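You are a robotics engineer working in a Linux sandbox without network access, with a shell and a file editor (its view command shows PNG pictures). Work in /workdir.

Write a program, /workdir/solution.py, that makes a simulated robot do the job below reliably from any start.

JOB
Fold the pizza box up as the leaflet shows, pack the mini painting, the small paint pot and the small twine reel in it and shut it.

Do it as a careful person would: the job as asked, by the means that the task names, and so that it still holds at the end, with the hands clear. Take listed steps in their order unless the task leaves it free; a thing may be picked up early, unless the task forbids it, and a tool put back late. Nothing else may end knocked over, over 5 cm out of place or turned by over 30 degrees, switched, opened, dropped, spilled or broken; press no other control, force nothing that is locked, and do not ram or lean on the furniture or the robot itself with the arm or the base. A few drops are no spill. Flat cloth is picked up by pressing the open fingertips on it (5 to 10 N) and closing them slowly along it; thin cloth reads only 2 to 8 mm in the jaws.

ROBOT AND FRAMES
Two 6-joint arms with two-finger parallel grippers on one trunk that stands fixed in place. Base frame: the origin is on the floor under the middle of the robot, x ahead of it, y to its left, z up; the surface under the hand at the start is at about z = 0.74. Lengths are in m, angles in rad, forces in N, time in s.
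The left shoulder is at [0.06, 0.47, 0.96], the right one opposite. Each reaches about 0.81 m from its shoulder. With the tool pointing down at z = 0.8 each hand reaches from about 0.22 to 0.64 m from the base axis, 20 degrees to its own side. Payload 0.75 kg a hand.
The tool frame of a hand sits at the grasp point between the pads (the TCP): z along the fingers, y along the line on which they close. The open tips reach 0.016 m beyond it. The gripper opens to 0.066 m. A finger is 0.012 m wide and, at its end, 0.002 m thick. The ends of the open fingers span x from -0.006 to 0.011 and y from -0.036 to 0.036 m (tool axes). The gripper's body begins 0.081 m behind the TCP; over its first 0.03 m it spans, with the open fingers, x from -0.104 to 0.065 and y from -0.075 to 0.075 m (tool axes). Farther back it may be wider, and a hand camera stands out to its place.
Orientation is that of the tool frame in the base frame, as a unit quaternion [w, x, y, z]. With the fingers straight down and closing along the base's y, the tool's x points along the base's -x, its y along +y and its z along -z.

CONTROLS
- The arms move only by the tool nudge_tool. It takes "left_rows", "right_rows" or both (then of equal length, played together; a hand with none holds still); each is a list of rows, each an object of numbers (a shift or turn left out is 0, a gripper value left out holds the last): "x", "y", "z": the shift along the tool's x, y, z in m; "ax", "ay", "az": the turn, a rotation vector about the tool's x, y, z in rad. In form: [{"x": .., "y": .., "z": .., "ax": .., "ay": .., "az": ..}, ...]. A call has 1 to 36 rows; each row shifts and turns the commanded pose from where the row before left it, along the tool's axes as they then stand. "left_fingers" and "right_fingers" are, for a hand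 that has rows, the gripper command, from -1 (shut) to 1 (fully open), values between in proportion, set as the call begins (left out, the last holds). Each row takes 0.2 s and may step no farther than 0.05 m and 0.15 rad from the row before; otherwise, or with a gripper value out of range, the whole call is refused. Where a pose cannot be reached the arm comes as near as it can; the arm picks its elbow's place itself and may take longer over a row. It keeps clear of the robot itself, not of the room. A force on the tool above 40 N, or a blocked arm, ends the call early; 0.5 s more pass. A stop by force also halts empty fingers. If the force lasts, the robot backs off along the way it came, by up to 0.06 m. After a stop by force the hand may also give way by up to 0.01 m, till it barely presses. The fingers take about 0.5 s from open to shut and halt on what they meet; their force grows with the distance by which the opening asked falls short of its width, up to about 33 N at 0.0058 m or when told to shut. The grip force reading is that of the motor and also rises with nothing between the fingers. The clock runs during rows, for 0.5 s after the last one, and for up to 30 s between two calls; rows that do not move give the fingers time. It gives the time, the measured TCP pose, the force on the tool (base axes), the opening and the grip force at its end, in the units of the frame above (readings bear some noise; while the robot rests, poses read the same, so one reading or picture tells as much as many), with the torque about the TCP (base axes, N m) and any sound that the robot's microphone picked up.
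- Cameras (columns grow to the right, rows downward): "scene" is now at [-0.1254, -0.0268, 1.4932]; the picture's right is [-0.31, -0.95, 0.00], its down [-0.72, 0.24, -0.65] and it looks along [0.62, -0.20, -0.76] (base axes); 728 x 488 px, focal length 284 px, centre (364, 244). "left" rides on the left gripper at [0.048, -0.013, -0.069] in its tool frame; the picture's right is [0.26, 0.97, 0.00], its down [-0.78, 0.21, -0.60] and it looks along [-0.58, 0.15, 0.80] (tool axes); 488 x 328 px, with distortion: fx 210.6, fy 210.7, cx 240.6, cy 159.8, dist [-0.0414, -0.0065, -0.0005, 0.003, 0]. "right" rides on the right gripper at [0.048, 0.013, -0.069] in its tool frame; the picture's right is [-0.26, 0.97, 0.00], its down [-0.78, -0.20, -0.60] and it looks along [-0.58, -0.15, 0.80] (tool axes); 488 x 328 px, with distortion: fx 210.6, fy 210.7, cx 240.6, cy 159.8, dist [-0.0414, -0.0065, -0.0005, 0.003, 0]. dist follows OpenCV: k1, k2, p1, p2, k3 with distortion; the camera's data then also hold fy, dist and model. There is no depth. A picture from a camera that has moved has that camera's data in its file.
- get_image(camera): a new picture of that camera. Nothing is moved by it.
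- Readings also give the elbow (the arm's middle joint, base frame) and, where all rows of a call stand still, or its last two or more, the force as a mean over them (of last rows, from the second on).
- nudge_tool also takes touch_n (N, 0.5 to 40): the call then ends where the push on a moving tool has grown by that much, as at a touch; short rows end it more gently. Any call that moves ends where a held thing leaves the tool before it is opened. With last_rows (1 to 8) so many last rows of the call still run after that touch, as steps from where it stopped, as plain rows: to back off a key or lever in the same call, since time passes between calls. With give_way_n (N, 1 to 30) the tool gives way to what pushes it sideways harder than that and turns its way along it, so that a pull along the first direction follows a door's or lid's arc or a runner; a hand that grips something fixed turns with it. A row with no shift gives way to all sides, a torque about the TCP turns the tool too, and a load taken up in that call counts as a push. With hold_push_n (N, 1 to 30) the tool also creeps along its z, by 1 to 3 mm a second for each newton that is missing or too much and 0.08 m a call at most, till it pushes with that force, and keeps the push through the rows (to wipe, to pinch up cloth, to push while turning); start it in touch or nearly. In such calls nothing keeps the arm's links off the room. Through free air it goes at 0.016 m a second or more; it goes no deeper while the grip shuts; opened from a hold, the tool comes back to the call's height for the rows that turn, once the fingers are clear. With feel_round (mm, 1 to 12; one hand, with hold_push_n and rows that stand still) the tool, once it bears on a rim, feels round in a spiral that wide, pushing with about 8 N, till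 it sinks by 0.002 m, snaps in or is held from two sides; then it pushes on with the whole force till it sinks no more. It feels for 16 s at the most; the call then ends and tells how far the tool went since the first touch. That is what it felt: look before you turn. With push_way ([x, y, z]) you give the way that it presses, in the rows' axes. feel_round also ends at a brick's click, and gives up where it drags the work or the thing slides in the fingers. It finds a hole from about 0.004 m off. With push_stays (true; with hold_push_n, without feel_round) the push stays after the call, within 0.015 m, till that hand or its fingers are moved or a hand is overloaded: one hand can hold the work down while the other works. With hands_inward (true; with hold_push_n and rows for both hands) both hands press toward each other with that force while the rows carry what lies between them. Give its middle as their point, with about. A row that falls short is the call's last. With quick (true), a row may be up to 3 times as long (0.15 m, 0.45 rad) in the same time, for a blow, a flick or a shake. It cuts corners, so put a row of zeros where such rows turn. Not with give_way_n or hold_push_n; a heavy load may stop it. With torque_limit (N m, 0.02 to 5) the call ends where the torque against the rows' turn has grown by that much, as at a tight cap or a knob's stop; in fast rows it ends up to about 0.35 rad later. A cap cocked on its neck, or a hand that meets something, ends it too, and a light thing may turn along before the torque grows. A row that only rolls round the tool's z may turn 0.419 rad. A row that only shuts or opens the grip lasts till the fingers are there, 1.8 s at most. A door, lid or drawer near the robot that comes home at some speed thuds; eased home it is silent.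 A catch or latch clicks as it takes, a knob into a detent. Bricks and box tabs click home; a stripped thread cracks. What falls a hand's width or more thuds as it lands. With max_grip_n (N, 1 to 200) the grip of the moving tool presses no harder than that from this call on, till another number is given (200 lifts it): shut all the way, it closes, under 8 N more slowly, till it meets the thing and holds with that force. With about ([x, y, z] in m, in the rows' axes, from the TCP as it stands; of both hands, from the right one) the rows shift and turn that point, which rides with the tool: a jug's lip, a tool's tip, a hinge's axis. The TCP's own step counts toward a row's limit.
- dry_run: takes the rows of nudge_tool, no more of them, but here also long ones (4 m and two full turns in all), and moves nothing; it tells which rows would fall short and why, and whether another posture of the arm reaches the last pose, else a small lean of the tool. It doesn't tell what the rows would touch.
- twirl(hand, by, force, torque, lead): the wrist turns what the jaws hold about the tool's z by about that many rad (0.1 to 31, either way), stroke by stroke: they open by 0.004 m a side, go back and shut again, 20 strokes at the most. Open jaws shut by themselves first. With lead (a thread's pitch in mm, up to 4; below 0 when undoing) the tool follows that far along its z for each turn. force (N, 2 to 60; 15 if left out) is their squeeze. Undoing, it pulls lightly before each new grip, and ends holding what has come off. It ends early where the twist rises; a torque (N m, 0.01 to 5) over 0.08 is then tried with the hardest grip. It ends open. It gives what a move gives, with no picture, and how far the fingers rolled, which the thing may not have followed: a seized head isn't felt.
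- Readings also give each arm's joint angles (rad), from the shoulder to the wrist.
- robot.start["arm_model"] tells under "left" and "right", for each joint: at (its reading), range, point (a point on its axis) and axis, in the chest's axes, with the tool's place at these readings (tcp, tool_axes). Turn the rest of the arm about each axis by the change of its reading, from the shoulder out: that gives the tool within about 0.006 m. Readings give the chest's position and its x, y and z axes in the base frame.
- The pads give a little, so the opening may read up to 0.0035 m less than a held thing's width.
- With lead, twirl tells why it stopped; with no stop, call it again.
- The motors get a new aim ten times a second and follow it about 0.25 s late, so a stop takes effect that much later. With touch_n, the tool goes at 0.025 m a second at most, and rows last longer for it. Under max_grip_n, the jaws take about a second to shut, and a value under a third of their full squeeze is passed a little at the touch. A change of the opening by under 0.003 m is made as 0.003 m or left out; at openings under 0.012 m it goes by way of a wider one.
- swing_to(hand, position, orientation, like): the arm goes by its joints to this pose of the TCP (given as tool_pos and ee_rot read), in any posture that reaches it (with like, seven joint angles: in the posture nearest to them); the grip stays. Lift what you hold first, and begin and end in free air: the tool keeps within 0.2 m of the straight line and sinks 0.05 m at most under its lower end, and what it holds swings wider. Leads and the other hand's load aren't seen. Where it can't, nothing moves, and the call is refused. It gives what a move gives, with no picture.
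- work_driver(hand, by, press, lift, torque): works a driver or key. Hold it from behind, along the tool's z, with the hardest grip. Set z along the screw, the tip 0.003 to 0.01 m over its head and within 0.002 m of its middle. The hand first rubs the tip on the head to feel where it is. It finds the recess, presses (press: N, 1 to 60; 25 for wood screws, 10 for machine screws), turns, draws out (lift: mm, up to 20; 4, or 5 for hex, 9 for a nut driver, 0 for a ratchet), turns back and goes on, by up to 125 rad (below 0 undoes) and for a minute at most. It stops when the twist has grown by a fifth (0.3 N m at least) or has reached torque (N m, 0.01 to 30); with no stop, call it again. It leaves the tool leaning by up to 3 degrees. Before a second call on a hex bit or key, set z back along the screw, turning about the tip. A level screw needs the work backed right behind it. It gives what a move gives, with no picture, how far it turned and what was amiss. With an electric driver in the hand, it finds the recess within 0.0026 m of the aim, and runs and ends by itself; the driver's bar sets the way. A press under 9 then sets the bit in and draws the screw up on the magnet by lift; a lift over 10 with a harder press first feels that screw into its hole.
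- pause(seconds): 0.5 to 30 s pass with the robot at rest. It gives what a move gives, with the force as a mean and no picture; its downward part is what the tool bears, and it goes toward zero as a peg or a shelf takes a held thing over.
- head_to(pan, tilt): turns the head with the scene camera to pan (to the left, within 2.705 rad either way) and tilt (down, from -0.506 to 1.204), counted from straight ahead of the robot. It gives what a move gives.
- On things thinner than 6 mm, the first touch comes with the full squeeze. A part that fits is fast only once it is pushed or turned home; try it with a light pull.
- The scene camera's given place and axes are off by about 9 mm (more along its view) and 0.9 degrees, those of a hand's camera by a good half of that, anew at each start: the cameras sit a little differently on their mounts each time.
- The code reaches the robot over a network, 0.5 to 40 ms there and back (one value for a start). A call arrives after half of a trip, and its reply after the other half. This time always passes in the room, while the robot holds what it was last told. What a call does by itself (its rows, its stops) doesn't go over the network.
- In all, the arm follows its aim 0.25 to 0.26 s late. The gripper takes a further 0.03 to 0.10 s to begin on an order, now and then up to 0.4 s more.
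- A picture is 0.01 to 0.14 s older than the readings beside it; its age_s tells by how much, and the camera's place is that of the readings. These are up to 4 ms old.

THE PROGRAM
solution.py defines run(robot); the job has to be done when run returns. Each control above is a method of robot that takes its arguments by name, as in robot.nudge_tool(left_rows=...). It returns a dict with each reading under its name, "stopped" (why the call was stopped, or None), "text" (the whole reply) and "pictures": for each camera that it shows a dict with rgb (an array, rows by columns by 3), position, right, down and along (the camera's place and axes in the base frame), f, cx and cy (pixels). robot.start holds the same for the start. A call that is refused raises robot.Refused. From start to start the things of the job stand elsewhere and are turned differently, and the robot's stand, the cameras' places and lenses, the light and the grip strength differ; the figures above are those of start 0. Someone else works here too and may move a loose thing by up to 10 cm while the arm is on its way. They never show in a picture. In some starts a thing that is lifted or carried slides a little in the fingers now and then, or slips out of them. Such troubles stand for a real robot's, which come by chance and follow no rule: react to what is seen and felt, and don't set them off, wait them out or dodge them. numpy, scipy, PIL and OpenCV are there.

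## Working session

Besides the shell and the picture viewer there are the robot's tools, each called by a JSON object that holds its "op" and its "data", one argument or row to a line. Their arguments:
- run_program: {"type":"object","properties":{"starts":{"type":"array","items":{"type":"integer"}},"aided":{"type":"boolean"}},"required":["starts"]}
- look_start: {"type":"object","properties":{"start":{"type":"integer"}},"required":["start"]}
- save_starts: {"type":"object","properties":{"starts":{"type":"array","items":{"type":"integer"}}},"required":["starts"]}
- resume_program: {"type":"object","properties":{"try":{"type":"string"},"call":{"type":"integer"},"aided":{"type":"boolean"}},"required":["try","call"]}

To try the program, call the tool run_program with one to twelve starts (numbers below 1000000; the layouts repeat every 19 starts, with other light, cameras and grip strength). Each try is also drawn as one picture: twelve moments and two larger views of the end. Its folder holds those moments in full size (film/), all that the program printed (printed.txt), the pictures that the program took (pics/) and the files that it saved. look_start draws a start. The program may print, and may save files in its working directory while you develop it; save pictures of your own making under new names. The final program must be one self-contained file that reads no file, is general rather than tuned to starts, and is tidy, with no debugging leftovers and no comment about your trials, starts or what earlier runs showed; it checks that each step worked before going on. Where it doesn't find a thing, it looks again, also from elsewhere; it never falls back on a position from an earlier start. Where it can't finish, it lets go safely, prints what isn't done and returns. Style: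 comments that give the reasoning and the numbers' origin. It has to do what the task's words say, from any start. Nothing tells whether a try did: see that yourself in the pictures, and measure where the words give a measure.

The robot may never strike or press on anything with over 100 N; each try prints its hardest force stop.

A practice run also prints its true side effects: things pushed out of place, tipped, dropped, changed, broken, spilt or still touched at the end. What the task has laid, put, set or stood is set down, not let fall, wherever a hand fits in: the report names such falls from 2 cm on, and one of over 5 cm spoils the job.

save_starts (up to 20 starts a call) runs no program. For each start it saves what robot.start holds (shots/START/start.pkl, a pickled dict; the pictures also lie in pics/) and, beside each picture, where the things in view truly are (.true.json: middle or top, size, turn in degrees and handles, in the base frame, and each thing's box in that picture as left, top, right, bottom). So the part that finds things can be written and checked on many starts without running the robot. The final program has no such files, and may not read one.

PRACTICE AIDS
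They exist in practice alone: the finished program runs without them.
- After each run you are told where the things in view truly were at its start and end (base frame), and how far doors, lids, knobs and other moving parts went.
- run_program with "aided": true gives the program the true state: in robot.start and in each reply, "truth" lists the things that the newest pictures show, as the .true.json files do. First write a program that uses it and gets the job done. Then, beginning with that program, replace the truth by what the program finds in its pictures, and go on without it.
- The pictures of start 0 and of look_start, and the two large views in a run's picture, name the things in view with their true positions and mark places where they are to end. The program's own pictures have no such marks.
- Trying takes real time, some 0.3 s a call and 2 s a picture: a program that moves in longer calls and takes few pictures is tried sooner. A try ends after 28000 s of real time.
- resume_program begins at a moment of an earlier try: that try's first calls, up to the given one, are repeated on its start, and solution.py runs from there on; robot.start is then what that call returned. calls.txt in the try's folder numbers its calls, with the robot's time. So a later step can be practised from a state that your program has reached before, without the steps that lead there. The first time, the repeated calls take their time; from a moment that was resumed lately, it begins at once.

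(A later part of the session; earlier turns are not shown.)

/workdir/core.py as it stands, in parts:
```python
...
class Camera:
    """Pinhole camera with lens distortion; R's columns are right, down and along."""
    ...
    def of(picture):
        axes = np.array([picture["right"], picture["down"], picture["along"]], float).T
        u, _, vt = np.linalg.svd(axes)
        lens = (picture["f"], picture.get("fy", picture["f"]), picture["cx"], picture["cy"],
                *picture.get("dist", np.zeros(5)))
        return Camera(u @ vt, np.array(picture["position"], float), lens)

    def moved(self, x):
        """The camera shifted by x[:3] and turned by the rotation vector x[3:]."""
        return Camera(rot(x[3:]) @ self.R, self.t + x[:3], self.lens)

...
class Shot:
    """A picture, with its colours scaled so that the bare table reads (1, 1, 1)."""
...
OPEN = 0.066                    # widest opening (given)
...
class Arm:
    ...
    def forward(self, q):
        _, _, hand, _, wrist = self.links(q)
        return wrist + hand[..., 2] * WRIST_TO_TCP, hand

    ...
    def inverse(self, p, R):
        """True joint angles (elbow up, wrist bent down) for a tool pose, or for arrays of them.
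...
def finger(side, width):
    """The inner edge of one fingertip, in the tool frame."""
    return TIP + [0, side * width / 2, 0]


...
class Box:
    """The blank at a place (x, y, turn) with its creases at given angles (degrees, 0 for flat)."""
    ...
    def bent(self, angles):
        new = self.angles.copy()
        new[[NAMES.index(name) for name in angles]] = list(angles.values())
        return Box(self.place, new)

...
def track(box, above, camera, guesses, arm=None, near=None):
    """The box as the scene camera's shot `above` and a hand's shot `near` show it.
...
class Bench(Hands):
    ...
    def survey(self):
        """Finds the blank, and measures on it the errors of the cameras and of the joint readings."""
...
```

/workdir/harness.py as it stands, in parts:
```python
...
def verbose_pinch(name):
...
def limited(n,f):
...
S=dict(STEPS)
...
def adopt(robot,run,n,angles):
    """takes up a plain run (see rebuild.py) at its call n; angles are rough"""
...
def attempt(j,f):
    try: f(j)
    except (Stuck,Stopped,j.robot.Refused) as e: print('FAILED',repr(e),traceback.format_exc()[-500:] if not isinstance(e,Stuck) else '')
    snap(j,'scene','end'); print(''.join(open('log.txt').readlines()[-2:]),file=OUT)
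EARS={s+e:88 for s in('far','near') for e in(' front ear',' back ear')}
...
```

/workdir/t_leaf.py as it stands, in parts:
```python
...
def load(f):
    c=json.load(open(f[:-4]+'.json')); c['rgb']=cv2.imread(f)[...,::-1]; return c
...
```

```bash
cd /workdir && python3 strip.py 129_start570 870 1250 right && cp tmp/s.png tmp/s1.png; awk '$2>850 && $2<1300' runs/129_start570/calls.txt | awk 'BEGIN{n=0} {if($4=="get_image"){ if(n>0) printf "%d(%s)n%d ", $1,$2,n; n=0} else n++} END{print ""}'; sed -n 590,600p runs/129_start570/calls.txt; ls runs/129_start570 runs/129_start570/film
```

```text
768 768
584(851.0)n1 586(857.8)n1 600(877.2)n12 620(899.4)n18 623(907.7)n1 631(917.1)n6 633(923.9)n1 653(944.6)n18 656(952.8)n1 664(962.2)n6 666(969.0)n1 686(991.6)n18 689(1000.1)n1 697(1009.8)n6 699(1016.6)n1 719(1037.2)n18 722(1045.5)n1 730(1055.0)n6 732(1061.8)n1 752(1083.4)n18 755(1091.8)n1 763(1101.4)n6 765(1108.2)n1 785(1130.2)n18 788(1138.5)n1 796(1148.1)n6 798(1154.9)n1 818(1177.7)n18 821(1186.0)n1 829(1195.8)n6 831(1202.6)n1 851(1224.0)n18 854(1232.3)n1 862(1241.9)n6 864(1248.7)n1 884(1270.4)n18 887(1278.6)n1 895(1288.1)n6 897(1294.9)n1 
590 862.3 s nudge_tool
591 863.4 s nudge_tool
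592 865.8 s nudge_tool
593 868.0 s nudge_tool
594 870.2 s nudge_tool
595 870.9 s nudge_tool
596 872.2 s nudge_tool
597 873.7 s nudge_tool
598 875.0 s nudge_tool
599 877.2 s nudge_tool
600 877.2 s get_image
runs/129_start570:
calls.txt
film
film.png
pics
printed.txt
solution.py
survey.pkl

runs/129_start570/film:
00_0s.png
01_3977s.png
02_4240s.png
03_4336s.png
04_4408s.png
05_4478s.png
06_4543s.png
07_4572s.png
08_4596s.png
09_4642s.png
10_4678s.png
11_4712s.png
```

View /workdir/tmp/s1.png

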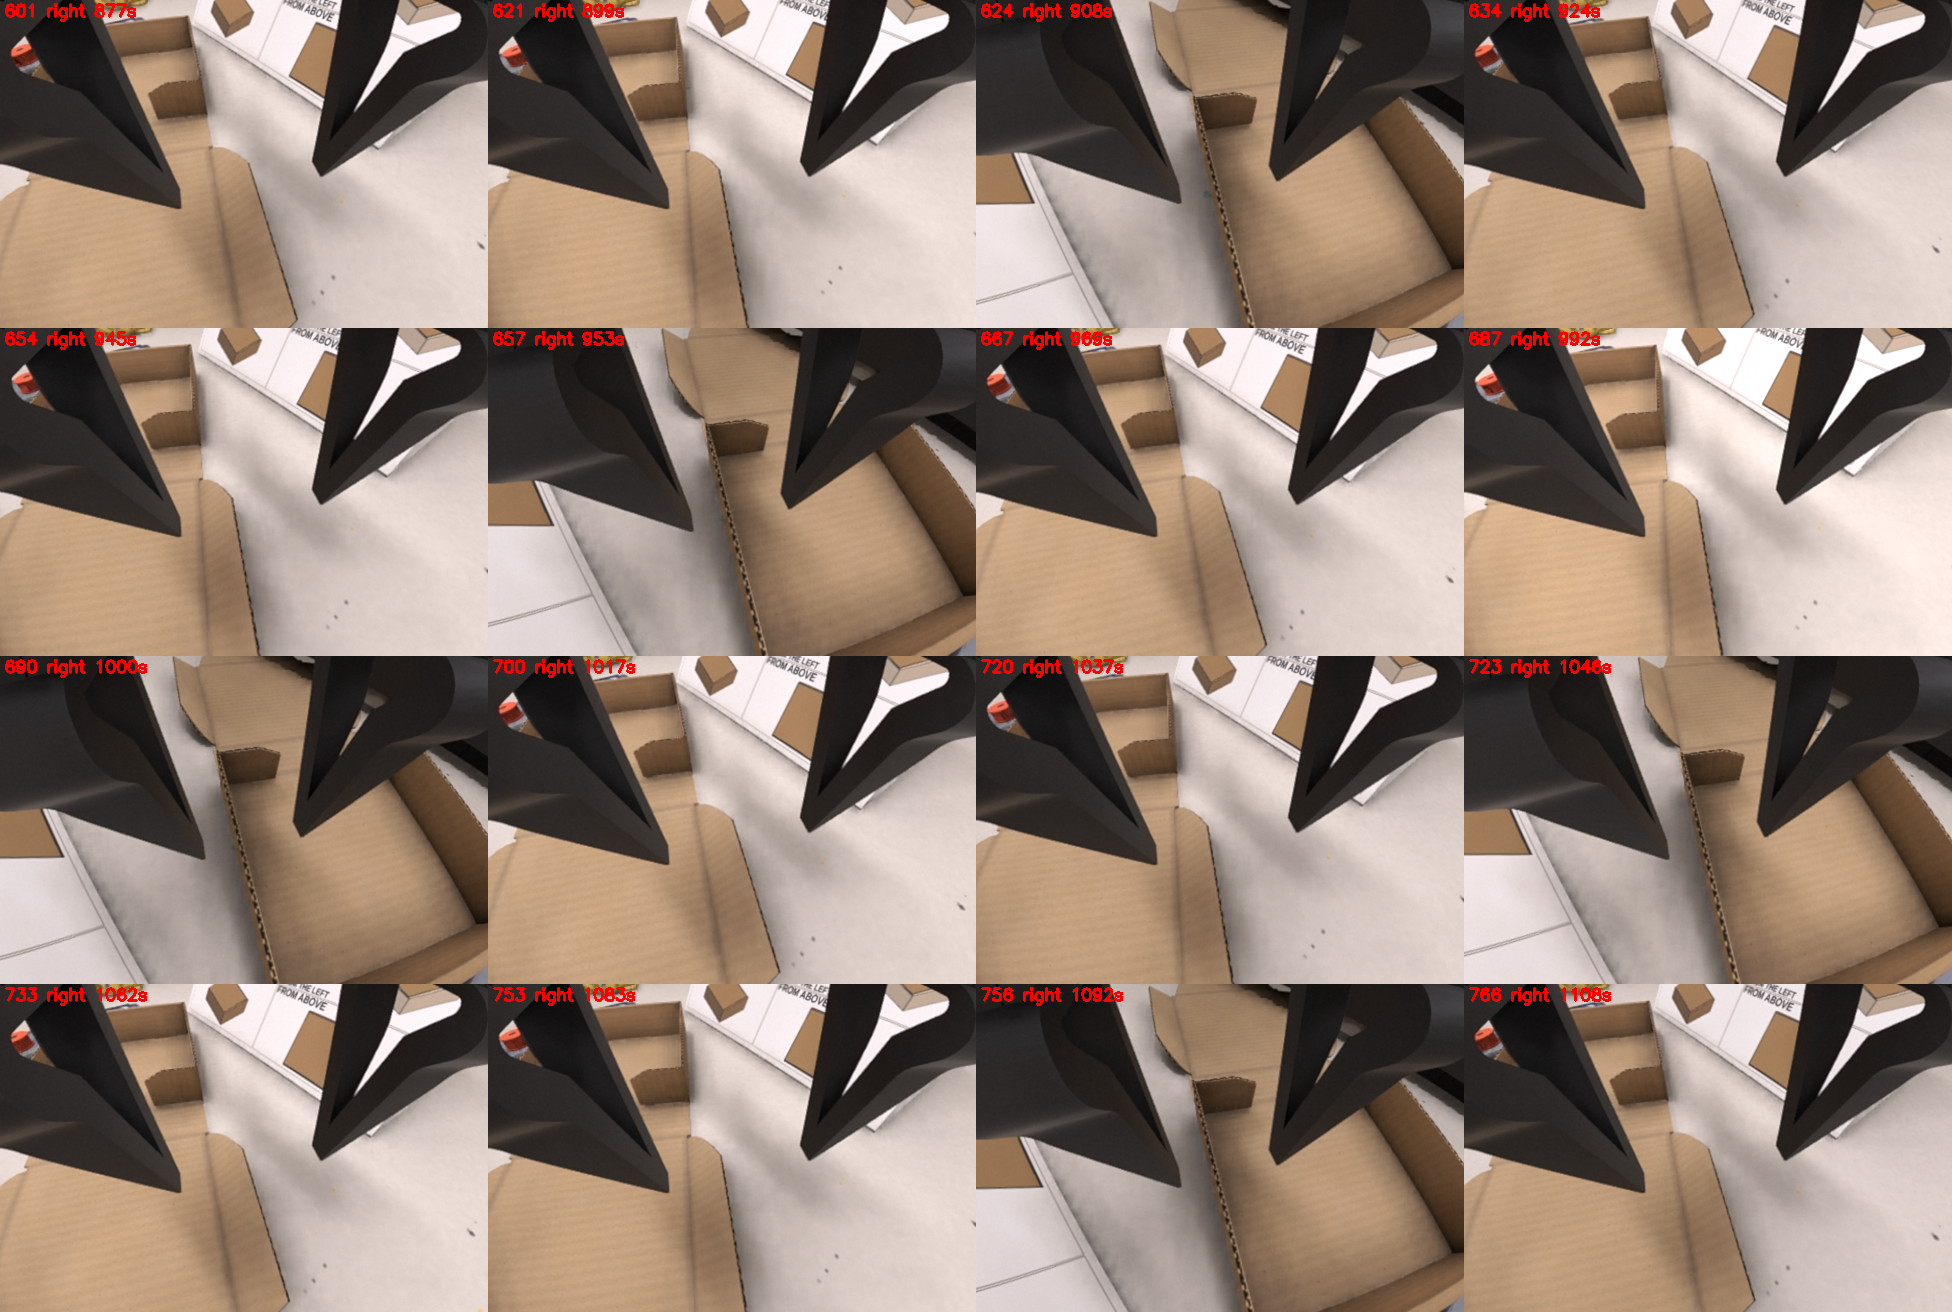

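```bash
cd /workdir && cat > solution.py <<'E'
import sys; sys.path.insert(0,'/workdir')
from harness import *
def run(robot):
    j=adopt(robot,'129_start570',631,{'far side':89,'near side':89,**EARS,'front':90,'top':81,'inner':98,'far wing':36})
    verbose_pinch('far wing')
    attempt(j,limited(2,S['fw']))
E
```

```text
(no output)
```

{"op": "resume_program", "data": {
  "try": "129_start570",
  "call": 631,
  "aided": true
}}

```text
start 570: the program ran to its end; ended at 974 s after 84 calls; force stops 0; side effects: none; picture: runs/131_start570/film.png
truly, at the start (base frame, m): pizza box middle [0.372, -0.217, 0.741], turned -175.0 degrees; mini painting middle [0.451, 0.087, 0.752], turned -99.0 degrees; pizza box inside top [0.372, -0.219, 0.743], turned -175.0 degrees; small paint pot middle [0.362, 0.102, 0.754], turned -99.0 degrees; small twine reel middle [0.285, 0.115, 0.754], turned -99.0 degrees; kit tray middle [0.372, 0.1, 0.745], turned -99.0 degrees; pizza box inner wall middle [0.356, -0.043, 0.741], turned to 0.0 degrees (shut 90.0, open 0.0); pizza box wall top middle [0.359, -0.07, 0.741], turned to -0.0 degrees (shut 90.0, open 0.0); pizza box right side middle [0.257, -0.228, 0.741], turned to 0.0 degrees (shut 90.0, open 0.0); pizza box right front ear middle [0.246, -0.106, 0.741], turned to -0.0 degrees (shut 90.0, open 0.0); pizza box front wall middle [0.361, -0.097, 0.741], turned to -0.0 degrees (shut 90.0, open 0.0); pizza box right back ear middle [0.269, -0.348, 0.741], turned to 0.0 degrees (shut 90.0, open 0.0); pizza box back wall middle [0.384, -0.338, 0.741], turned to -0.0 degrees (shut 90.0, open 0.0); pizza box left front ear middle [0.476, -0.085, 0.741], turned to -0.0 degrees (shut 90.0, open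 0.0); pizza box left side middle [0.487, -0.207, 0.741], turned to 0.0 degrees (shut 90.0, open 0.0); pizza box left back ear middle [0.498, -0.326, 0.741], turned to 0.0 degrees (shut 90.0, open 0.0)
truly, at the end (base frame, m): pizza box middle [0.389, -0.091, 0.742], turned 150.0 degrees; mini painting middle [0.451, 0.087, 0.752], turned -99.0 degrees; pizza box inside top [0.388, -0.092, 0.743], turned 150.0 degrees; small paint pot middle [0.362, 0.102, 0.754], turned -99.0 degrees; small twine reel middle [0.285, 0.115, 0.754], turned -99.0 degrees; pizza box left lid wing middle [0.344, -0.341, 0.76], turned to 90.3 degrees (shut 90.0, open 0.0); pizza box lid middle [0.27, -0.295, 0.741], turned to 0.0 degrees (shut 90.0, open 0.0); pizza box lid flap middle [0.214, -0.391, 0.742], turned to 0.4 degrees (shut 90.0, open 0.0); pizza box left back ear middle [0.399, -0.203, 0.766], turned to 91.9 degrees (shut 90.0, open 0.0); pizza box back wall middle [0.328, -0.195, 0.742], turned to -0.1 degrees (shut 90.0, open 0.0); pizza box right lid wing middle [0.177, -0.245, 0.742], turned to 0.8 degrees (shut 90.0, open 0.0); pizza box right back ear middle [0.286, -0.138, 0.766], turned to 92.1 degrees (shut 90.0, open 0.0); pizza box left side middle [0.468, -0.137, 0.766], turned to 89.0 degrees (shut 90.0, open 0.0); pizza box right side middle [0.31, -0.044, 0.766], turned to 88.9 degrees (shut 90.0, open 0.0); box leaflet middle [0.646, -0.192, 0.873], turned -96.0 degrees; pizza box left front ear middle [0.49, -0.042, 0.766], turned to 89.6 degrees (shut 90.0, open 0.0)
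truly, parts that move: pizza box inner wall turns from 90 (shut) to 0 (open) degrees: 0 at the start, 0 to 94.7 on the way, 94.7 at the end; pizza box wall top turns from 90 (shut) to 0 (open) degrees: -0 at the start, -0 to 84.4 on the way, 84.4 at the end; pizza box right side turns from 90 (shut) to 0 (open) degrees: 0 at the start, 0 to 89 on the way, 88.9 at the end; pizza box right front ear turns from 90 (shut) to 0 (open) degrees: -0 at the start, -0 to -0 on the way, -0 at the end; pizza box front wall turns from 90 (shut) to 0 (open) degrees: -0 at the start, -0 to 89.4 on the way, 89.4 at the end; pizza box right back ear turns from 90 (shut) to 0 (open) degrees: 0 at the start, 0 to 92.3 on the way, 92.1 at the end; pizza box back wall turns from 90 (shut) to 0 (open) degrees: -0 at the start, -0.2 to -0 on the way, -0.1 at the end; pizza box left front ear turns from 90 (shut) to 0 (open) degrees: -0 at the start, -0 to 89.6 on the way, 89.6 at the end
FAILED Stuck('enough') 
[715] end fS=89 nS=89 fFE=90 fBE=92 nBE=92 F=89 T=84 I=95 fW=90 [389. -91. -30.]
```

```bash
cd /workdir && cat runs/131_start570/log.txt | cut -c1-220; cat src/b_arm.py
```

```text
adopted {'far side': 89.0, 'near side': 88.9, 'far back ear': 92.0, 'near back ear': 92.1, 'front': 89.4, 'top': 84.4, 'inner': 94.7, 'back': -0.2, 'lid': 0.1, 'far wing': 41.9}
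[635] look -  | at [ 399. -101.  -28.] err [0. 0. 0.] play 0 share 0.97 0.3s
[636] adopted fS=89 nS=89 fBE=92 nBE=92 F=89 T=84 I=95 fW=42 [396. -98. -28.]
   resync r [0. 0. 0.]
[640] look r  | at [ 399. -101.  -29.] err [ 0.   0.2 -0.1] play 1 share 0.92 0.3s
[641] prepared fold_up: 0 rooms [ 13.5 -88. ] box 11.4 0.4s
  [645] t0.0 op 56 g12 in [  56.1 -250.4    2.6] out [ 114.1 -249.9    2.7] w 58.0 F [ 6.  4. 11.] sq 1 | 45 [0.396, -0.098]
  [647] t0.0 op 48 g12 in [  56.1 -250.3    2.6] out [ 104.7 -250.3    2.7] w 48.6 F [ 4.  2. 10.] sq 3 | 61 [0.396, -0.098]
  [649] t0.0 op 39 g12 in [  56.  -250.2    2.5] out [  95.6 -250.1    2.7] w 39.6 F [ 5.  4. 11.] sq 2 | 75 [0.396, -0.098]
  [651] t16.6 op 37 g12 in [  56.4 -250.     2.9] out [  91.7 -250.4   13.2] w 36.7 F [ 4.  3. 10.] sq 1 | 94 [0.396, -0.098]
  [653] t32.6 op 33 g12 in [  56.5 -249.7    3.5] out [  84.5 -250.1   20.6] w 32.8 F [ 3. -6. 24.] sq 0 | 111 [0.396, -0.098]
  [655] t48.6 op 28 g12 in [  57.3 -249.3    3.7] out [  74.6 -249.6   22.1] w 25.2 F [ 7. -5. 28.] sq 0 | 124 [0.395, -0.097]
  [657] t50.0 op 19 g12 in [  57.5 -249.3    3.5] out [  68.6 -249.5   15.9] w 16.6 F [ 7. -5. 29.] sq 0 | 140 [0.395, -0.097]
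  [659] t50.0 op 18 g12 in [  57.5 -249.3    3.5] out [  68.5 -249.5   15.9] w 16.6 F [ 7. -6. 29.] sq 0 | 140 [0.395, -0.097]
  [661] t50.0 op None g12 in [  57.3 -249.3    3.5] out [  68.7 -249.5   16.5] w 17.3 F [ 5. -3. 21.] sq 0 | 139 [0.395, -0.097]
  [663] t42.9 op 24 g12 in [  57.4 -249.1    4. ] out [  73.7 -249.3   18.7] w 22.0 F [ 4. -1. 12.] sq 0 | 127 [0.395, -0.097]
  [665] t35.7 op 31 g12 in [  56.9 -249.2    4. ] out [  81.3 -249.2   21.3] w 29.9 F [ 3. -4. 10.] sq 0 | 110 [0.395, -0.097]
  [667] t28.6 op 38 g12 in [  56.5 -249.1    3.7] out [  89.1 -249.    21.4] w 37.1 F [-0. -2.  8.] sq 0 | 96 [0.395, -0.096]
  [669] t21.4 op 45 g12 in [  55.  -249.3    3.4] out [  96.6 -248.8   19.6] w 44.6 F [-0. -2.  5.] sq 0 | 79 [0.394, -0.096]
  [671] t14.3 op 52 g12 in [  53.9 -249.6    3.4] out [ 103.3 -248.7   16.2] w 51.1 F [-3. -1. 11.] sq 0 | 76 [0.393, -0.096]
  [673] t7.1 op 59 g12 in [  53.3 -249.2    2.9] out [ 111.8 -248.7   10.5] w 59.0 F [-4. -3. 12.] sq 0 | 76 [0.393, -0.095]
  [675] t0.0 op 66 g12 in [  52.5 -249.     2.5] out [ 118.4 -247.9    2.6] w 65.9 F [-7. -4. 17.] sq 0 | 76 [0.392, -0.095]
[678] look r fW=77 | at [396. -98. -29.] err [0.6 0.2 0.1] play 1 share 0.95 0.7s
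[679] prepared fold_up: 0 rooms [  7.8 -87.7] box 8.0 0.9s
  [683] t0.0 op 46 g12 in [  43.6 -249.3    2.6] out [  91.8 -249.1    2.4] w 48.2 F [ 2.  3. 11.] sq 1 | 81 [0.393, -0.095]
  [685] t16.9 op 42 g12 in [  42.2 -249.5    3.3] out [  82.2 -250.1   15.2] w 41.8 F [6. 4. 7.] sq 2 | 110 [0.393, -0.095]
  [687] t32.9 op 36 g12 in [  42.2 -248.9    3.6] out [  71.9 -249.2   21.9] w 34.9 F [ 5. -2. 21.] sq 0 | 121 [0.392, -0.094]
  [689] t36.0 op 28 g12 in [  42.3 -248.8    3.9] out [  65.1 -249.1   19.6] w 27.7 F [ 6. -3. 22.] sq 0 | 138 [0.392, -0.094]
  [691] t36.0 op 22 g12 in [  42.5 -248.7    3.8] out [  59.6 -248.9   15.7] w 20.9 F [ 7. -2. 22.] sq 0 | 151 [0.392, -0.094]
  [693] t36.0 op 20 g200 in [  42.4 -248.7    3.7] out [  59.  -248.8   15.2] w 20.2 F [11. -4. 30.] sq 0 | 152 [0.392, -0.094]
  [695] t29.0 op 20 g200 in [  41.9 -248.7    3.5] out [  59.4 -248.6   12.9] w 19.8 F [ 9. -6. 20.] sq 0 | 156 [0.392, -0.093]
  [697] t22.0 op 20 g200 in [  41.2 -248.4    3.2] out [  60.3 -248.1   10.8] w 20.5 F [ 7. -3. 18.] sq 0 | 159 [0.392, -0.093]
  [699] t22.0 op None g12 in [  42.3 -248.5    4.1] out [  60.4 -248.5   11.2] w 19.4 F [ 1. -4.  6.] sq 1 | 158 [0.392, -0.093]
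  [701] t18.3 op 28 g12 in [  40.1 -248.5    3.4] out [  67.4 -248.1   12.4] w 28.8 F [-2. -2.  9.] sq 2 | 142 [0.391, -0.092]
  [703] t14.7 op 36 g12 in [  39.3 -248.8    3. ] out [  74.5 -248.4   12.2] w 36.4 F [-1. -1.  6.] sq 2 | 116 [0.39, -0.092]
  [705] t11.0 op 43 g12 in [  38.3 -248.5    3.1] out [  81.1 -248.1   11.3] w 43.6 F [-3. -4. 12.] sq 0 | 92 [0.39, -0.092]
  [707] t7.3 op 51 g12 in [  38.2 -248.4    2.8] out [  88.5 -247.4    9.1] w 50.8 F [-6. -5. 15.] sq 0 | 90 [0.39, -0.091]
  [709] t3.7 op 58 g12 in [  36.7 -248.3    2.6] out [  95.6 -247.4    6.3] w 59.0 F [-6. -5. 13.] sq 1 | 90 [0.389, -0.091]
  [711] t0.0 op 66 g12 in [  35.8 -248.2    2.8] out [ 101.7 -247.6    2.6] w 65.9 F [-8. -4. 16.] sq 0 | 90 [0.389, -0.09]
[714] look r fW=91 | at [393. -93. -31.] err [ 0.4  0.9 -0.3] play 1 share 0.95 0.7s
FAILED Stuck('enough') 
[715] end fS=89 nS=89 fFE=90 fBE=92 nBE=92 F=89 T=84 I=95 fW=90 [389. -91. -30.]


# ---------------------------------------------------------------- the arms

# Link lengths and joint ranges, read off robot.start["arm_model"] with all joints turned to 0.
UPPER_ARM = np.array([0.0595, 0.0, 0.3])
FOREARM = 0.3
WRIST_TO_TCP = 0.1997
JOINT_LOW = np.array([-3.054, -1.815, 0.035, -3.054, -1.832, -3.054])
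JOINT_HIGH = np.array([3.054, 1.221, 3.106, 3.054, 2.199, 3.054])
STIFFNESS = np.array([50.0, 290.0, 240.0, 78.0, 45.0, 15.0])   # N m/rad, from pressing on the table
OPEN = 0.066                    # widest opening (given)
TIP = np.array([0.0027, 0.0, 0.017])    # middle of the fingertips in the tool frame

# The three straight edges of a finger's outline in its hand's picture (tool frame, y counted
# from the finger's pad), triangulated from pictures at several openings: the outer edge, the tip
# and the inner edge.
FINGER_EDGES = np.array([[[14.88, 17.51, -20.0], [7.54, 2.41, 15.86]],
                         [[7.54, 0.10, 15.86], [-2.18, 0.10, 15.89]],
                         [[-2.18, 0.10, 15.89], [-14.98, 3.60, -20.0]]]) * MM


def finger_outline(width):
    """Points on both fingers' outlines, their edges' directions and the fingers' sides."""
    points, directions, sides = [], [], []
    for side in (1, -1):
        mirror = np.array([1, side, 1])
        for (a, b), n in zip(FINGER_EDGES, (10, 6, 10)):
            for s in np.linspace(0.15, 0.85, n):
                points.append((a + (b - a) * s) * mirror + [0, side * width / 2, 0])
                directions.append(unit(b - a) * mirror)
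                sides.append(side)
    return np.array(points), np.array(directions), np.array(sides)


class Arm:
    """Kinematics of one arm, with the errors of its readings once they have been measured.

    Joints are counted waist, shoulder, elbow, forearm roll, wrist pitch, tool roll, all
    right-handed (the left arm's readings count its rolls the other way round)."""

    def __init__(self, name, start):
        self.name = name
        self.sign = 1 if name == "right" else -1
        self.shoulder = np.array([0.06, -0.47 * self.sign, 0.96])
        self.offsets = np.zeros(6)      # true joint angles less their readings, where it works now
        self.usual_offsets = np.zeros(6)    # the same on average
        self.mount = np.zeros(6)        # the camera's true place on the hand less the given one
        self.read(start)
        p, R = self.forward(self.joints)
        seen = Camera.of(start["pictures"][name])
        self.given_camera = Camera(R.T @ seen.R, R.T @ (seen.t - p), seen.lens)
        self.aim = self.joints.copy()   # the joint angles last commanded
        self.goal = self.joints.copy()  # the true joint angles last asked for
        self.heading = np.zeros(6)      # the way each joint last turned
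        self.lost = False               # after a stop the command is known only roughly

    def read(self, reply):
        j = reply[self.name + "_joint angles"]
        s = self.sign
        self.joints = np.array([s * j[0], j[1], j[3], s * j[4], j[5], s * j[6]])
        # The position is read five times finer than the joints' rounding gives it: use that.
        missing = np.array(reply[self.name + "_tool_pos"]) - self.forward(self.joints)[0]
        self.joints[:3] += np.linalg.lstsq(self.jacobian(self.joints)[:, :3], missing, rcond=0.05)[0]
        self.width = reply[self.name + "_width"]
        self.squeeze = reply[self.name + "_grip_force"]
        self.force = np.linalg.norm(reply[self.name + "_contact_force"])

    def links(self, q):
        """The turns of upper arm, forearm and hand, and the elbow and wrist; q may be an array of postures."""
        upper = rot_z(q[..., 0]) @ rot_y(q[..., 1])
        fore = upper @ rot_y(q[..., 2]) @ rot_z(q[..., 3])
        elbow = self.shoulder + upper @ UPPER_ARM
        return upper, fore, fore @ rot_y(q[..., 4]) @ rot_z(q[..., 5]), elbow, elbow + fore[..., 2] * FOREARM

    def forward(self, q):
        _, _, hand, _, wrist = self.links(q)
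        return wrist + hand[..., 2] * WRIST_TO_TCP, hand

    def frames(self, q):
        """The tool's pose, and the joints' axes with a point on each."""
        upper, fore, hand, elbow, wrist = self.links(q)
        axes = np.array([UP, upper[:, 1], upper[:, 1], fore[:, 2], fore[:, 1], hand[:, 2]])
        pivots = np.array([self.shoulder, self.shoulder, elbow, wrist, wrist, wrist])
        return wrist + hand[:, 2] * WRIST_TO_TCP, hand, axes, pivots

    def hull(self, q, width):
        """Points on the hand's outside in one or more postures."""
        p, R = self.forward(q)
        return p[..., None, :] + hand_hull(width) @ np.swapaxes(R, -1, -2)

    def jacobian(self, q, point=np.zeros(3)):
        p, R, axes, pivots = self.frames(q)
        return np.cross(axes, p + R @ point - pivots).T

    def inverse(self, p, R):
        """True joint angles (elbow up, wrist bent down) for a tool pose, or for arrays of them.

        Out of reach the elbow comes out bent backward, the more the farther: see ease."""
        w = p - R[..., 2] * WRIST_TO_TCP - self.shoulder
        a, b = np.linalg.norm(UPPER_ARM), FOREARM
        cosine = ((w * w).sum(-1) - a * a - b * b) / (2 * a * b)
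        bend = np.arccos(np.clip(cosine, -1, 1)) - np.maximum(cosine - 1, 0)
        crank = np.arctan2(UPPER_ARM[0], UPPER_ARM[2])
        waist = np.arctan2(w[..., 1], w[..., 0])
        shoulder = (np.arctan2(np.hypot(w[..., 0], w[..., 1]), w[..., 2])
                    - np.arctan2(b * np.sin(bend), a + b * np.cos(bend)) - crank)
        elbow = bend + crank
        M = np.swapaxes(rot_z(waist) @ rot_y(shoulder + elbow), -1, -2) @ R
        return np.stack([waist, shoulder, elbow, np.arctan2(M[..., 1, 2], M[..., 0, 2]),
                         np.arccos(np.clip(M[..., 2, 2], -1, 1)),
                         np.arctan2(M[..., 2, 1], -M[..., 2, 0])], -1)

    def ease(self, q):
        """How far (rad) postures are from the joints' stops, a straight elbow and a straight wrist."""
        q = q - self.offsets
        return np.minimum(np.minimum(q - JOINT_LOW, JOINT_HIGH - q).min(-1),
                          np.minimum(q[..., 2] - 0.45, q[..., 4] - 0.2))

    def reach(self, p, R):
        """The posture for a pose that the arm is really to take."""
        q = self.inverse(p, R)
        if self.ease(q) < -0.2:
            raise Stopped("the %s arm does not reach" % self.name)
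        return q

    def pose(self):
        """Where the tool truly is."""
        return self.forward(self.joints + self.offsets)

    def camera(self, q):
        return self.given_camera.moved(self.mount).carried(*self.forward(q))

    def correct(self, offsets):
        self.goal = self.goal + offsets - self.offsets
        self.offsets = offsets

    def lag(self, q, heading):
        """By how much the command has to lead the joints, as measured over a few hundred moves.

        Friction holds each joint back by a fixed angle; shoulder and elbow also sag and rub
        more the more weight they carry."""
        p, _, _, pivots = self.frames(q)
        out = np.hypot(*(np.array([pivots[2], pivots[3], p]) - self.shoulder)[:, :2].T)
        load = out @ [6.9, 7.8, 3.4]    # N m at the shoulder, from the links' weights
        sag = np.array([0, -0.0028 * load, -0.0053, 0, -0.001, 0])
        rub = np.array([0.0024, 0.0055 + 0.0012 * load, 0.0072, 0.0033, 0.0037, 0.003])
        return sag + rub * heading

    def pressing(self, p, R, point, force, before, most=32):
        """The posture that puts the tool's `point` at p, and the strain that pushes with force.

        The force reading includes the joints' friction, up to 25 N of it, and a call ends at
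        40 N. So a hand that bears on something gets only half of its lead for friction, on the
        way from the posture `before`, and the push is cut to what keeps the reading at `most` N."""
        q = self.reach(p - R @ point, R)
        J = self.jacobian(q, point)
        lead = (self.lag(q, self.new_heading(q - before)) - self.lag(q, 0)) / 2
        read = np.linalg.solve(np.vstack([J, self.frames(q)[2].T]).T, STIFFNESS * lead)[:3]
        shares = np.linspace(1, 0.3, 36)
        fits = np.linalg.norm(shares[:, None] * force + read, axis=1) <= most
        force = force * (shares[fits.argmax()] if fits.any() else shares[-1])
        return q, J.T @ force / STIFFNESS - lead

    def new_heading(self, turn):
        return np.where(np.abs(turn) > 0.0008, np.sign(turn), self.heading)


def finger(side, width):
    """The inner edge of one fingertip, in the tool frame."""
    return TIP + [0, side * width / 2, 0]


def hand_hull(width):
    """Points on the hand's outside (tool frame), from its given size and from side pictures."""
    points = []
    for z, x0, x1, thick in ((16, -2, 8, 2.4), (-2, -9, 11, 10), (-20, -15, 15, 17.5), (-45, -20, 34, 24),
                             (-75, -20, 34, 24)):
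        points += [(x, s * (width / MM / 2 + t), z) for x in (x0, x1) for s in (1, -1) for t in (0, thick)]
    points += itertools.product((-22, 22), (-75, -35, 35, 75), (-81, -111))     # rail
    points += itertools.product((-104, -65), (-25, 25), (-81, -135))            # housing at its back
    points += itertools.product((40, 65), (-25, 25), (-58, -85))                # camera
    points += itertools.product((-32, 32), (-32, 32), (-150, -190, -230))       # wrist
    return np.array(points) * MM


def between(start, end, step=0.02, turn=0.1):
    """Poses along a straight move, at most `step` m and `turn` rad apart, without the first."""
    (p0, R0), (p1, R1) = start, end
    way = rotvec(R1 @ R0.T)
    n = int(max(1, np.ceil(np.linalg.norm(p1 - p0) / step), np.ceil(np.linalg.norm(way) / turn)))
    return [(p0 + (p1 - p0) * i / n, rot(way * i / n) @ R0) for i in range(1, n + 1)]


class Hands:
    """Moves the true tools, by turning wished poses into rows for nudge_tool."""

    def __init__(self, robot):
        self.robot = robot
        self.arms = {name: Arm(name, robot.start) for name in HANDS}
        self.heard, self.time = "", 0.0

    def note(self, reply):
        for arm in self.arms.values():
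            arm.read(reply)
        self.heard += reply["text"]
        self.time = reply["time"]
        return reply

    def shot(self, name):
        picture = self.robot.get_image(camera=name)["pictures"][name]
        arm = self.arms.get(name)
        return Shot(name, picture, arm.joints.copy(), arm.width) if arm else Shot(name, picture)

    def swing(self, arm, p, R):
        """The one move to an absolute pose: afterwards the commanded pose is known exactly."""
        x, y, z, w = Rotation.from_matrix(R).as_quat()
        q = arm.inverse(p, R)
        like = [arm.sign * q[0], q[1], 0.0, q[2], arm.sign * q[3], q[4], arm.sign * q[5]]
        self.note(self.robot.swing_to(hand=arm.name, position=p.tolist(), orientation=[w, x, y, z],
                                      like=[float(a) for a in like]))
        arm.aim, arm.goal, arm.lost = q, arm.joints + arm.offsets, False

    def rows(self, arm, postures):
        """Rows that take the true joints through the postures, each a q or a (q, strain); and whose each row is."""
        p0, R0 = arm.forward(arm.aim)
        rows, owners = [], []
        for k, q in enumerate(postures):
            q, strain = q if isinstance(q, tuple) else (q, np.zeros(6))
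            arm.heading = arm.new_heading(q - arm.goal)
            arm.goal = q
            arm.aim = q + strain - arm.offsets + arm.lag(q, arm.heading)
            for p, R in between((p0, R0), arm.forward(arm.aim), 0.048, 0.145):
                values = np.r_[R0.T @ (p - p0), rotvec(R0.T @ R)]
                rows.append(dict(zip(("x", "y", "z", "ax", "ay", "az"), values.tolist())))
                owners.append(k)
                p0, R0 = p, R
        return rows, owners

    def play(self, arm, postures, width=None, **options):
        """Takes an arm through true postures; width is an opening set at the start."""
        rows, owners = self.rows(arm, postures)
        if width is not None:
            options[arm.name + "_fingers"] = float(np.clip(2 * width / OPEN - 1, -1, 1))
        for first in range(0, len(rows), 36):
            reply = self.note(self.robot.nudge_tool(**{arm.name + "_rows": rows[first:first + 36]}, **options))
            # What a row falls short by is dropped from the command, and a stop resets both hands'.
            arm.lost |= "out of reach" in reply["text"]
            if reply["stopped"]:
                for each in self.arms.values():
                    each.aim, each.goal = each.joints + each.lag(each.joints, 0), each.joints + each.offsets
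                    each.heading, each.lost = np.zeros(6), True
                if "left the tool" not in reply["stopped"]:
                    raise Stopped(reply["stopped"])
                row = re.search(r"in row (\d+)", reply["stopped"])
                raise Slipped(postures[owners[min(first + int(row[1]), len(rows)) - 1 if row else -1]:])

    def move(self, arm, poses, width=None, step=0.012, turn=0.1, **options):
        """Straight moves through poses (p, R), `step` m and `turn` rad a row."""
        path = [arm.forward(arm.goal)]
        for pose in poses:
            path += between(path[-1], pose, step, turn)
        self.play(arm, [arm.reach(*pose) for pose in path[1:]], width, **options)

    def grip(self, arm, width, **options):
        """Sets the opening and gives the fingers the second that they may need."""
        self.play(arm, [arm.goal] * 3, width, **options)
```

```bash
cd /workdir && cat > t_tr.py <<'E'
import sys,glob,json,pickle,cv2,numpy as np
import core
from core import *
np.set_printoptions(precision=1,suppress=True,linewidth=200)
run='129_start570'
def pic(f):
    p=json.load(open(f[:-4]+'.json')); p['rgb']=cv2.imread(f)[...,::-1].copy(); return p
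_,d=pickle.load(open(f'runs/{run}/survey.pkl','rb'))
G=[int(l.split()[0]) for l in open(f'runs/{run}/calls.txt') if 'get_image' in l]
F=[f for f in sorted(glob.glob(f'runs/{run}/pics/*.png'),key=lambda f:int(f.split('/')[-1].split('_')[0])) if int(f.split('/')[-1].split('_')[0])]
P=dict(zip(G,F)); arm=d['arms']['right']
def near(n):
    p=pic(P[n]); c=Camera.of(p); R=c.R@arm.given_camera.R.T
    return Shot('right',p,arm.inverse(c.t-R@arm.given_camera.t,R),OPEN)
def above(n):
    s=Shot('scene',pic(P[n])); return s,s.given.moved(d['scene_error'])
EARS={s+e:90 for s in('far','near') for e in(' front ear',' back ear')}
B0={'far side':89,'near side':89,**EARS,'front':90,'top':81,'inner':98}
if __name__=='__main__':
    box=Box([.401,-.103,np.radians(-27)]).bent(B0)
    prev=520
    for n in [n for n in G if 520<=n<int(sys.argv[1]) and 'scene' in P[n]]:
        has=n+1 in P and 'right' in P[n+1]
        g=[{'far wing':a} for a in range(0,118,3)] if n-prev>12 else []
        prev=n
        box,play,share=track(box,*above(n),g,arm if has else None,near(n+1) if has else None)
        print(n,has,bool(g),box.place*[1e3,1e3,57.3],'fW %.1f'%box['far wing'],'share %.2f'%share,play*1e3)
E
python3 t_tr.py 800
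```

```text
520 False False [ 400.6 -103.3  -26.8] fW 0.0 share 0.98 [0. 0. 0. 0. 0. 0.]
522 True False [ 400.7 -103.4  -26.8] fW 0.0 share 0.95 [ 0.7  0.2 -0.2  0.2 -1.7 -0.9]
540 True True [ 396.1 -102.2  -27.5] fW 3.0 share 0.92 [ 1.   0.   0.1  0.  -1.1 -0.9]
557 True True [ 392.8 -100.2  -28.2] fW 11.3 share 0.90 [ 1.4  0.2 -0.1 -0.8 -1.5 -1. ]
573 True True [386.7 -94.9 -30.3] fW 12.7 share 0.91 [ 0.8  0.2 -0.2  0.2 -1.3  0.3]
576 True False [386.8 -95.1 -30.3] fW 13.4 share 0.94 [-0.1  1.  -0.5  0.4 -2.2  0.4]
584 False False [ 400.  -100.2  -28.4] fW 13.1 share 0.96 [0. 0. 0. 0. 0. 0.]
586 True False [ 399.7 -100.2  -28.4] fW 12.8 share 0.94 [ 1.1  0.8 -0.1  0.9 -2.2  0.7]
600 True True [ 396.6 -101.7  -29. ] fW 39.7 share 0.91 [ 0.6  0.  -0.2 -0.  -1.4 -0.3]
620 True True [381.7 -90.8 -32.4] fW 42.8 share 0.92 [ 0.  -0.3 -0.4 -0.4 -1.  -0.3]
623 True False [381.8 -91.  -32.5] fW 40.5 share 0.92 [ 0.8  0.1 -0.8 -1.  -1.7 -1.2]
631 False False [ 399.7 -100.7  -28.4] fW 40.7 share 0.97 [0. 0. 0. 0. 0. 0.]
633 True False [ 399.7 -100.7  -28.5] fW 41.6 share 0.94 [ 0.1  0.1 -0.4  0.1 -1.8 -0.3]
653 True True [386.2 -92.4 -32.1] fW 42.9 share 0.93 [ 0.5 -0.4 -0.5 -0.3 -1.  -0.8]
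656 True False [386.3 -92.7 -32.2] fW 40.9 share 0.93 [ 1.   0.5 -0.6 -0.8 -2.  -1. ]
664 False False [400.2 -99.  -28.7] fW 41.1 share 0.97 [0. 0. 0. 0. 0. 0.]
666 True False [400.3 -98.9 -28.7] fW 41.8 share 0.93 [-0.1  0.  -0.2 -0.3 -1.5 -0.4]
686 True True [386.9 -91.6 -33. ] fW 42.0 share 0.93 [ 0.3 -0.3 -0.3 -0.1 -0.8 -0.5]
689 True False [387.1 -91.9 -33.1] fW 39.6 share 0.92 [ 1.   0.1 -0.7 -1.2 -1.6 -1.4]
697 False False [ 400.5 -100.1  -28.7] fW 40.0 share 0.97 [0. 0. 0. 0. 0. 0.]
699 True False [ 400.7 -100.1  -28.7] fW 40.6 share 0.93 [ 0.3 -0.1 -0.2  0.  -1.4 -0.4]
719 True True [389.7 -91.1 -32.9] fW 43.2 share 0.92 [ 0.1 -0.3 -0.3 -0.2 -0.7 -0.6]
722 True False [389.7 -91.2 -32.9] fW 40.8 share 0.92 [ 1.2  0.3 -0.7 -0.9 -1.4 -1. ]
730 False False [ 400.7 -100.4  -29. ] fW 41.1 share 0.96 [0. 0. 0. 0. 0. 0.]
732 True False [ 400.6 -100.2  -29. ] fW 41.7 share 0.92 [-0.5 -0.2 -0.5 -0.3 -1.8 -0.3]
752 True True [389.2 -92.  -33.4] fW 41.0 share 0.93 [ 0.5 -0.2 -0.3 -0.4 -1.  -0.5]
755 True False [389.3 -92.2 -33.5] fW 38.9 share 0.91 [ 0.9  0.5 -0.7 -1.2 -2.1 -1.6]
763 False False [399.4 -99.9 -28.4] fW 39.3 share 0.97 [0. 0. 0. 0. 0. 0.]
765 True False [399.5 -99.9 -28.5] fW 39.4 share 0.90 [-0.1  0.2 -0.4 -0.3 -2.   0. ]
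785 True True [389.2 -90.5 -32.8] fW 41.8 share 0.93 [-0.1 -0.1 -0.3 -0.4 -1.  -0.3]
788 True False [389.2 -90.8 -32.8] fW 39.9 share 0.92 [ 0.7  0.7 -0.9 -1.  -2.4 -1. ]
796 False False [401.  -99.7 -28.9] fW 40.2 share 0.96 [0. 0. 0. 0. 0. 0.]
798 True False [400.9 -99.5 -28.9] fW 40.4 share 0.94 [-0.7  0.  -0.3 -0.3 -1.7 -0.1]
```

```bash
cd /workdir && cat > t_h.py <<'E'
from t_tr import *
import os
def hover(f):
    p=json.load(open(f[:-4]+'.json')); p['rgb']=None; c=Camera.of(p); R=c.R@arm.given_camera.R.T
    q=arm.inverse(c.t-R@arm.given_camera.t,R); return q
def show(tag,f,place):
    q=hover(f); b=Box(place); p,R=arm.forward(q+arm.usual_offsets)
    print(tag,[(p+R@finger(s,OPEN)-b.origin)@b.R/MM for s in(1,-1)],np.round(q,4).tolist())
pl=[.3997,-.1007,np.radians(-28.4)]
for n in (523,587,634,667,700,733,766,799,1030,2020,3010):
    n=min([k for k in P if k>=n and 'right' in P[k]]); show(n,P[n],pl)
for f in sorted(glob.glob('runs/131_start570/pics/*right.png'))[:4]+sorted(glob.glob('runs/130_start570/pics/*right.png'))[:4]: show(f,f,pl)
E
python3 t_h.py; grep -n "swing" runs/129_start570/calls.txt | head -40
```

```text
523 [array([  85.1, -250.4,   83.5]), array([ 151. , -249. ,   83.7])] [0.3091, 0.2042, 2.1076, -0.0352, 0.8295, -0.8586]
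587 [array([  74.2, -250.4,   82.6]), array([ 140.1, -249.9,   82.9])] [0.3331, 0.1857, 2.1396, -0.0391, 0.8157, -0.8166]
634 [array([  74.3, -251.4,   83.1]), array([ 140.3, -251.3,   83.4])] [0.3301, 0.1824, 2.1422, -0.0387, 0.816, -0.8145]
667 [array([  73. , -248.3,   84.3]), array([ 139. , -248.4,   84.6])] [0.3399, 0.1839, 2.1345, -0.0403, 0.8245, -0.8005]
700 [array([  73.6, -249.4,   84.3]), array([ 139.6, -249.5,   84.4])] [0.3352, 0.1837, 2.1352, -0.0379, 0.8249, -0.8076]
733 [array([  73. , -250.2,   85. ]), array([ 139. , -250.7,   85.3])] [0.3339, 0.1769, 2.142, -0.0372, 0.8211, -0.8027]
766 [array([  73.4, -249.8,   85.4]), array([ 139.4, -249.5,   85.9])] [0.3388, 0.1784, 2.1375, -0.0453, 0.8252, -0.8054]
799 [array([  72.8, -249.6,   85.6]), array([ 138.8, -250.1,   86. ])] [0.3373, 0.1756, 2.1409, -0.0404, 0.8227, -0.7983]
1030 [array([  78.1, -247.5,   85.8]), array([ 144.1, -248.1,   86.4])] [0.3304, 0.1862, 2.1235, -0.0411, 0.8259, -0.803]
2022 [array([  72.5, -239.9,  100.5]), array([ 138.5, -240.8,  101.1])] [0.3584, 0.1582, 2.1003, -0.0425, 0.8792, -0.7702]
3013 [array([141. ,   2.4, 117.7]), array([ 75.6,  10.1, 114.6])] [0.6476, 0.6013, 1.3363, -0.0078, 1.0013, 2.7417]
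runs/131_start570/pics/689_right.png [array([126.5,  -0.8,  81.4]), array([60.5, -1. , 81.3])] [0.6446, 0.6411, 1.3853, 0.0573, 0.9633, 2.5902]
runs/131_start570/pics/696_right.png [array([  73.6, -251.9,   78.8]), array([ 139.6, -251.7,   78.9])] [0.3294, 0.1922, 2.1477, -0.0361, 0.8031, -0.8187]
runs/131_start570/pics/701_right.png [array([  51.2, -251.1,    2.4]), array([ 117.2, -250.7,    2.6])] [0.3821, 0.3748, 2.2397, -0.0371, 0.5266, -0.767]
runs/131_start570/pics/703_right.png [array([  46.3, -251.2,    2.4]), array([ 112.3, -251.1,    2.6])] [0.3933, 0.3687, 2.2523, -0.0368, 0.5203, -0.7508]
runs/130_start570/pics/573_right.png [array([127.5,  -0.4,  80.6]), array([61.5, -0.9, 80.5])] [0.6421, 0.6439, 1.3835, 0.0606, 0.9619, 2.5805]
runs/130_start570/pics/580_right.png [array([  84.2, -249.9,   79.9]), array([ 150.2, -248.2,   79.9])] [0.312, 0.2142, 2.1088, -0.0347, 0.8212, -0.8606]
runs/130_start570/pics/585_right.png [array([  78.1, -249.6,    2.4]), array([ 144. , -248.4,   -0.4])] [0.3027, 0.4284, 2.1389, 0.0255, 0.6026, -0.9106]
runs/130_start570/pics/587_right.png [array([  75.1, -249.7,    2.7]), array([ 141.1, -248.2,   -0. ])] [0.3113, 0.4245, 2.1446, 0.0191, 0.6033, -0.9024]
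1:1 2.1 s swing_to
2:2 4.2 s swing_to
95:95 152.1 s swing_to
135:135 197.7 s swing_to
224:224 312.2 s swing_to
243:243 333.4 s swing_to
273:273 372.0 s swing_to
307:307 415.1 s swing_to
318:318 431.3 s swing_to
```

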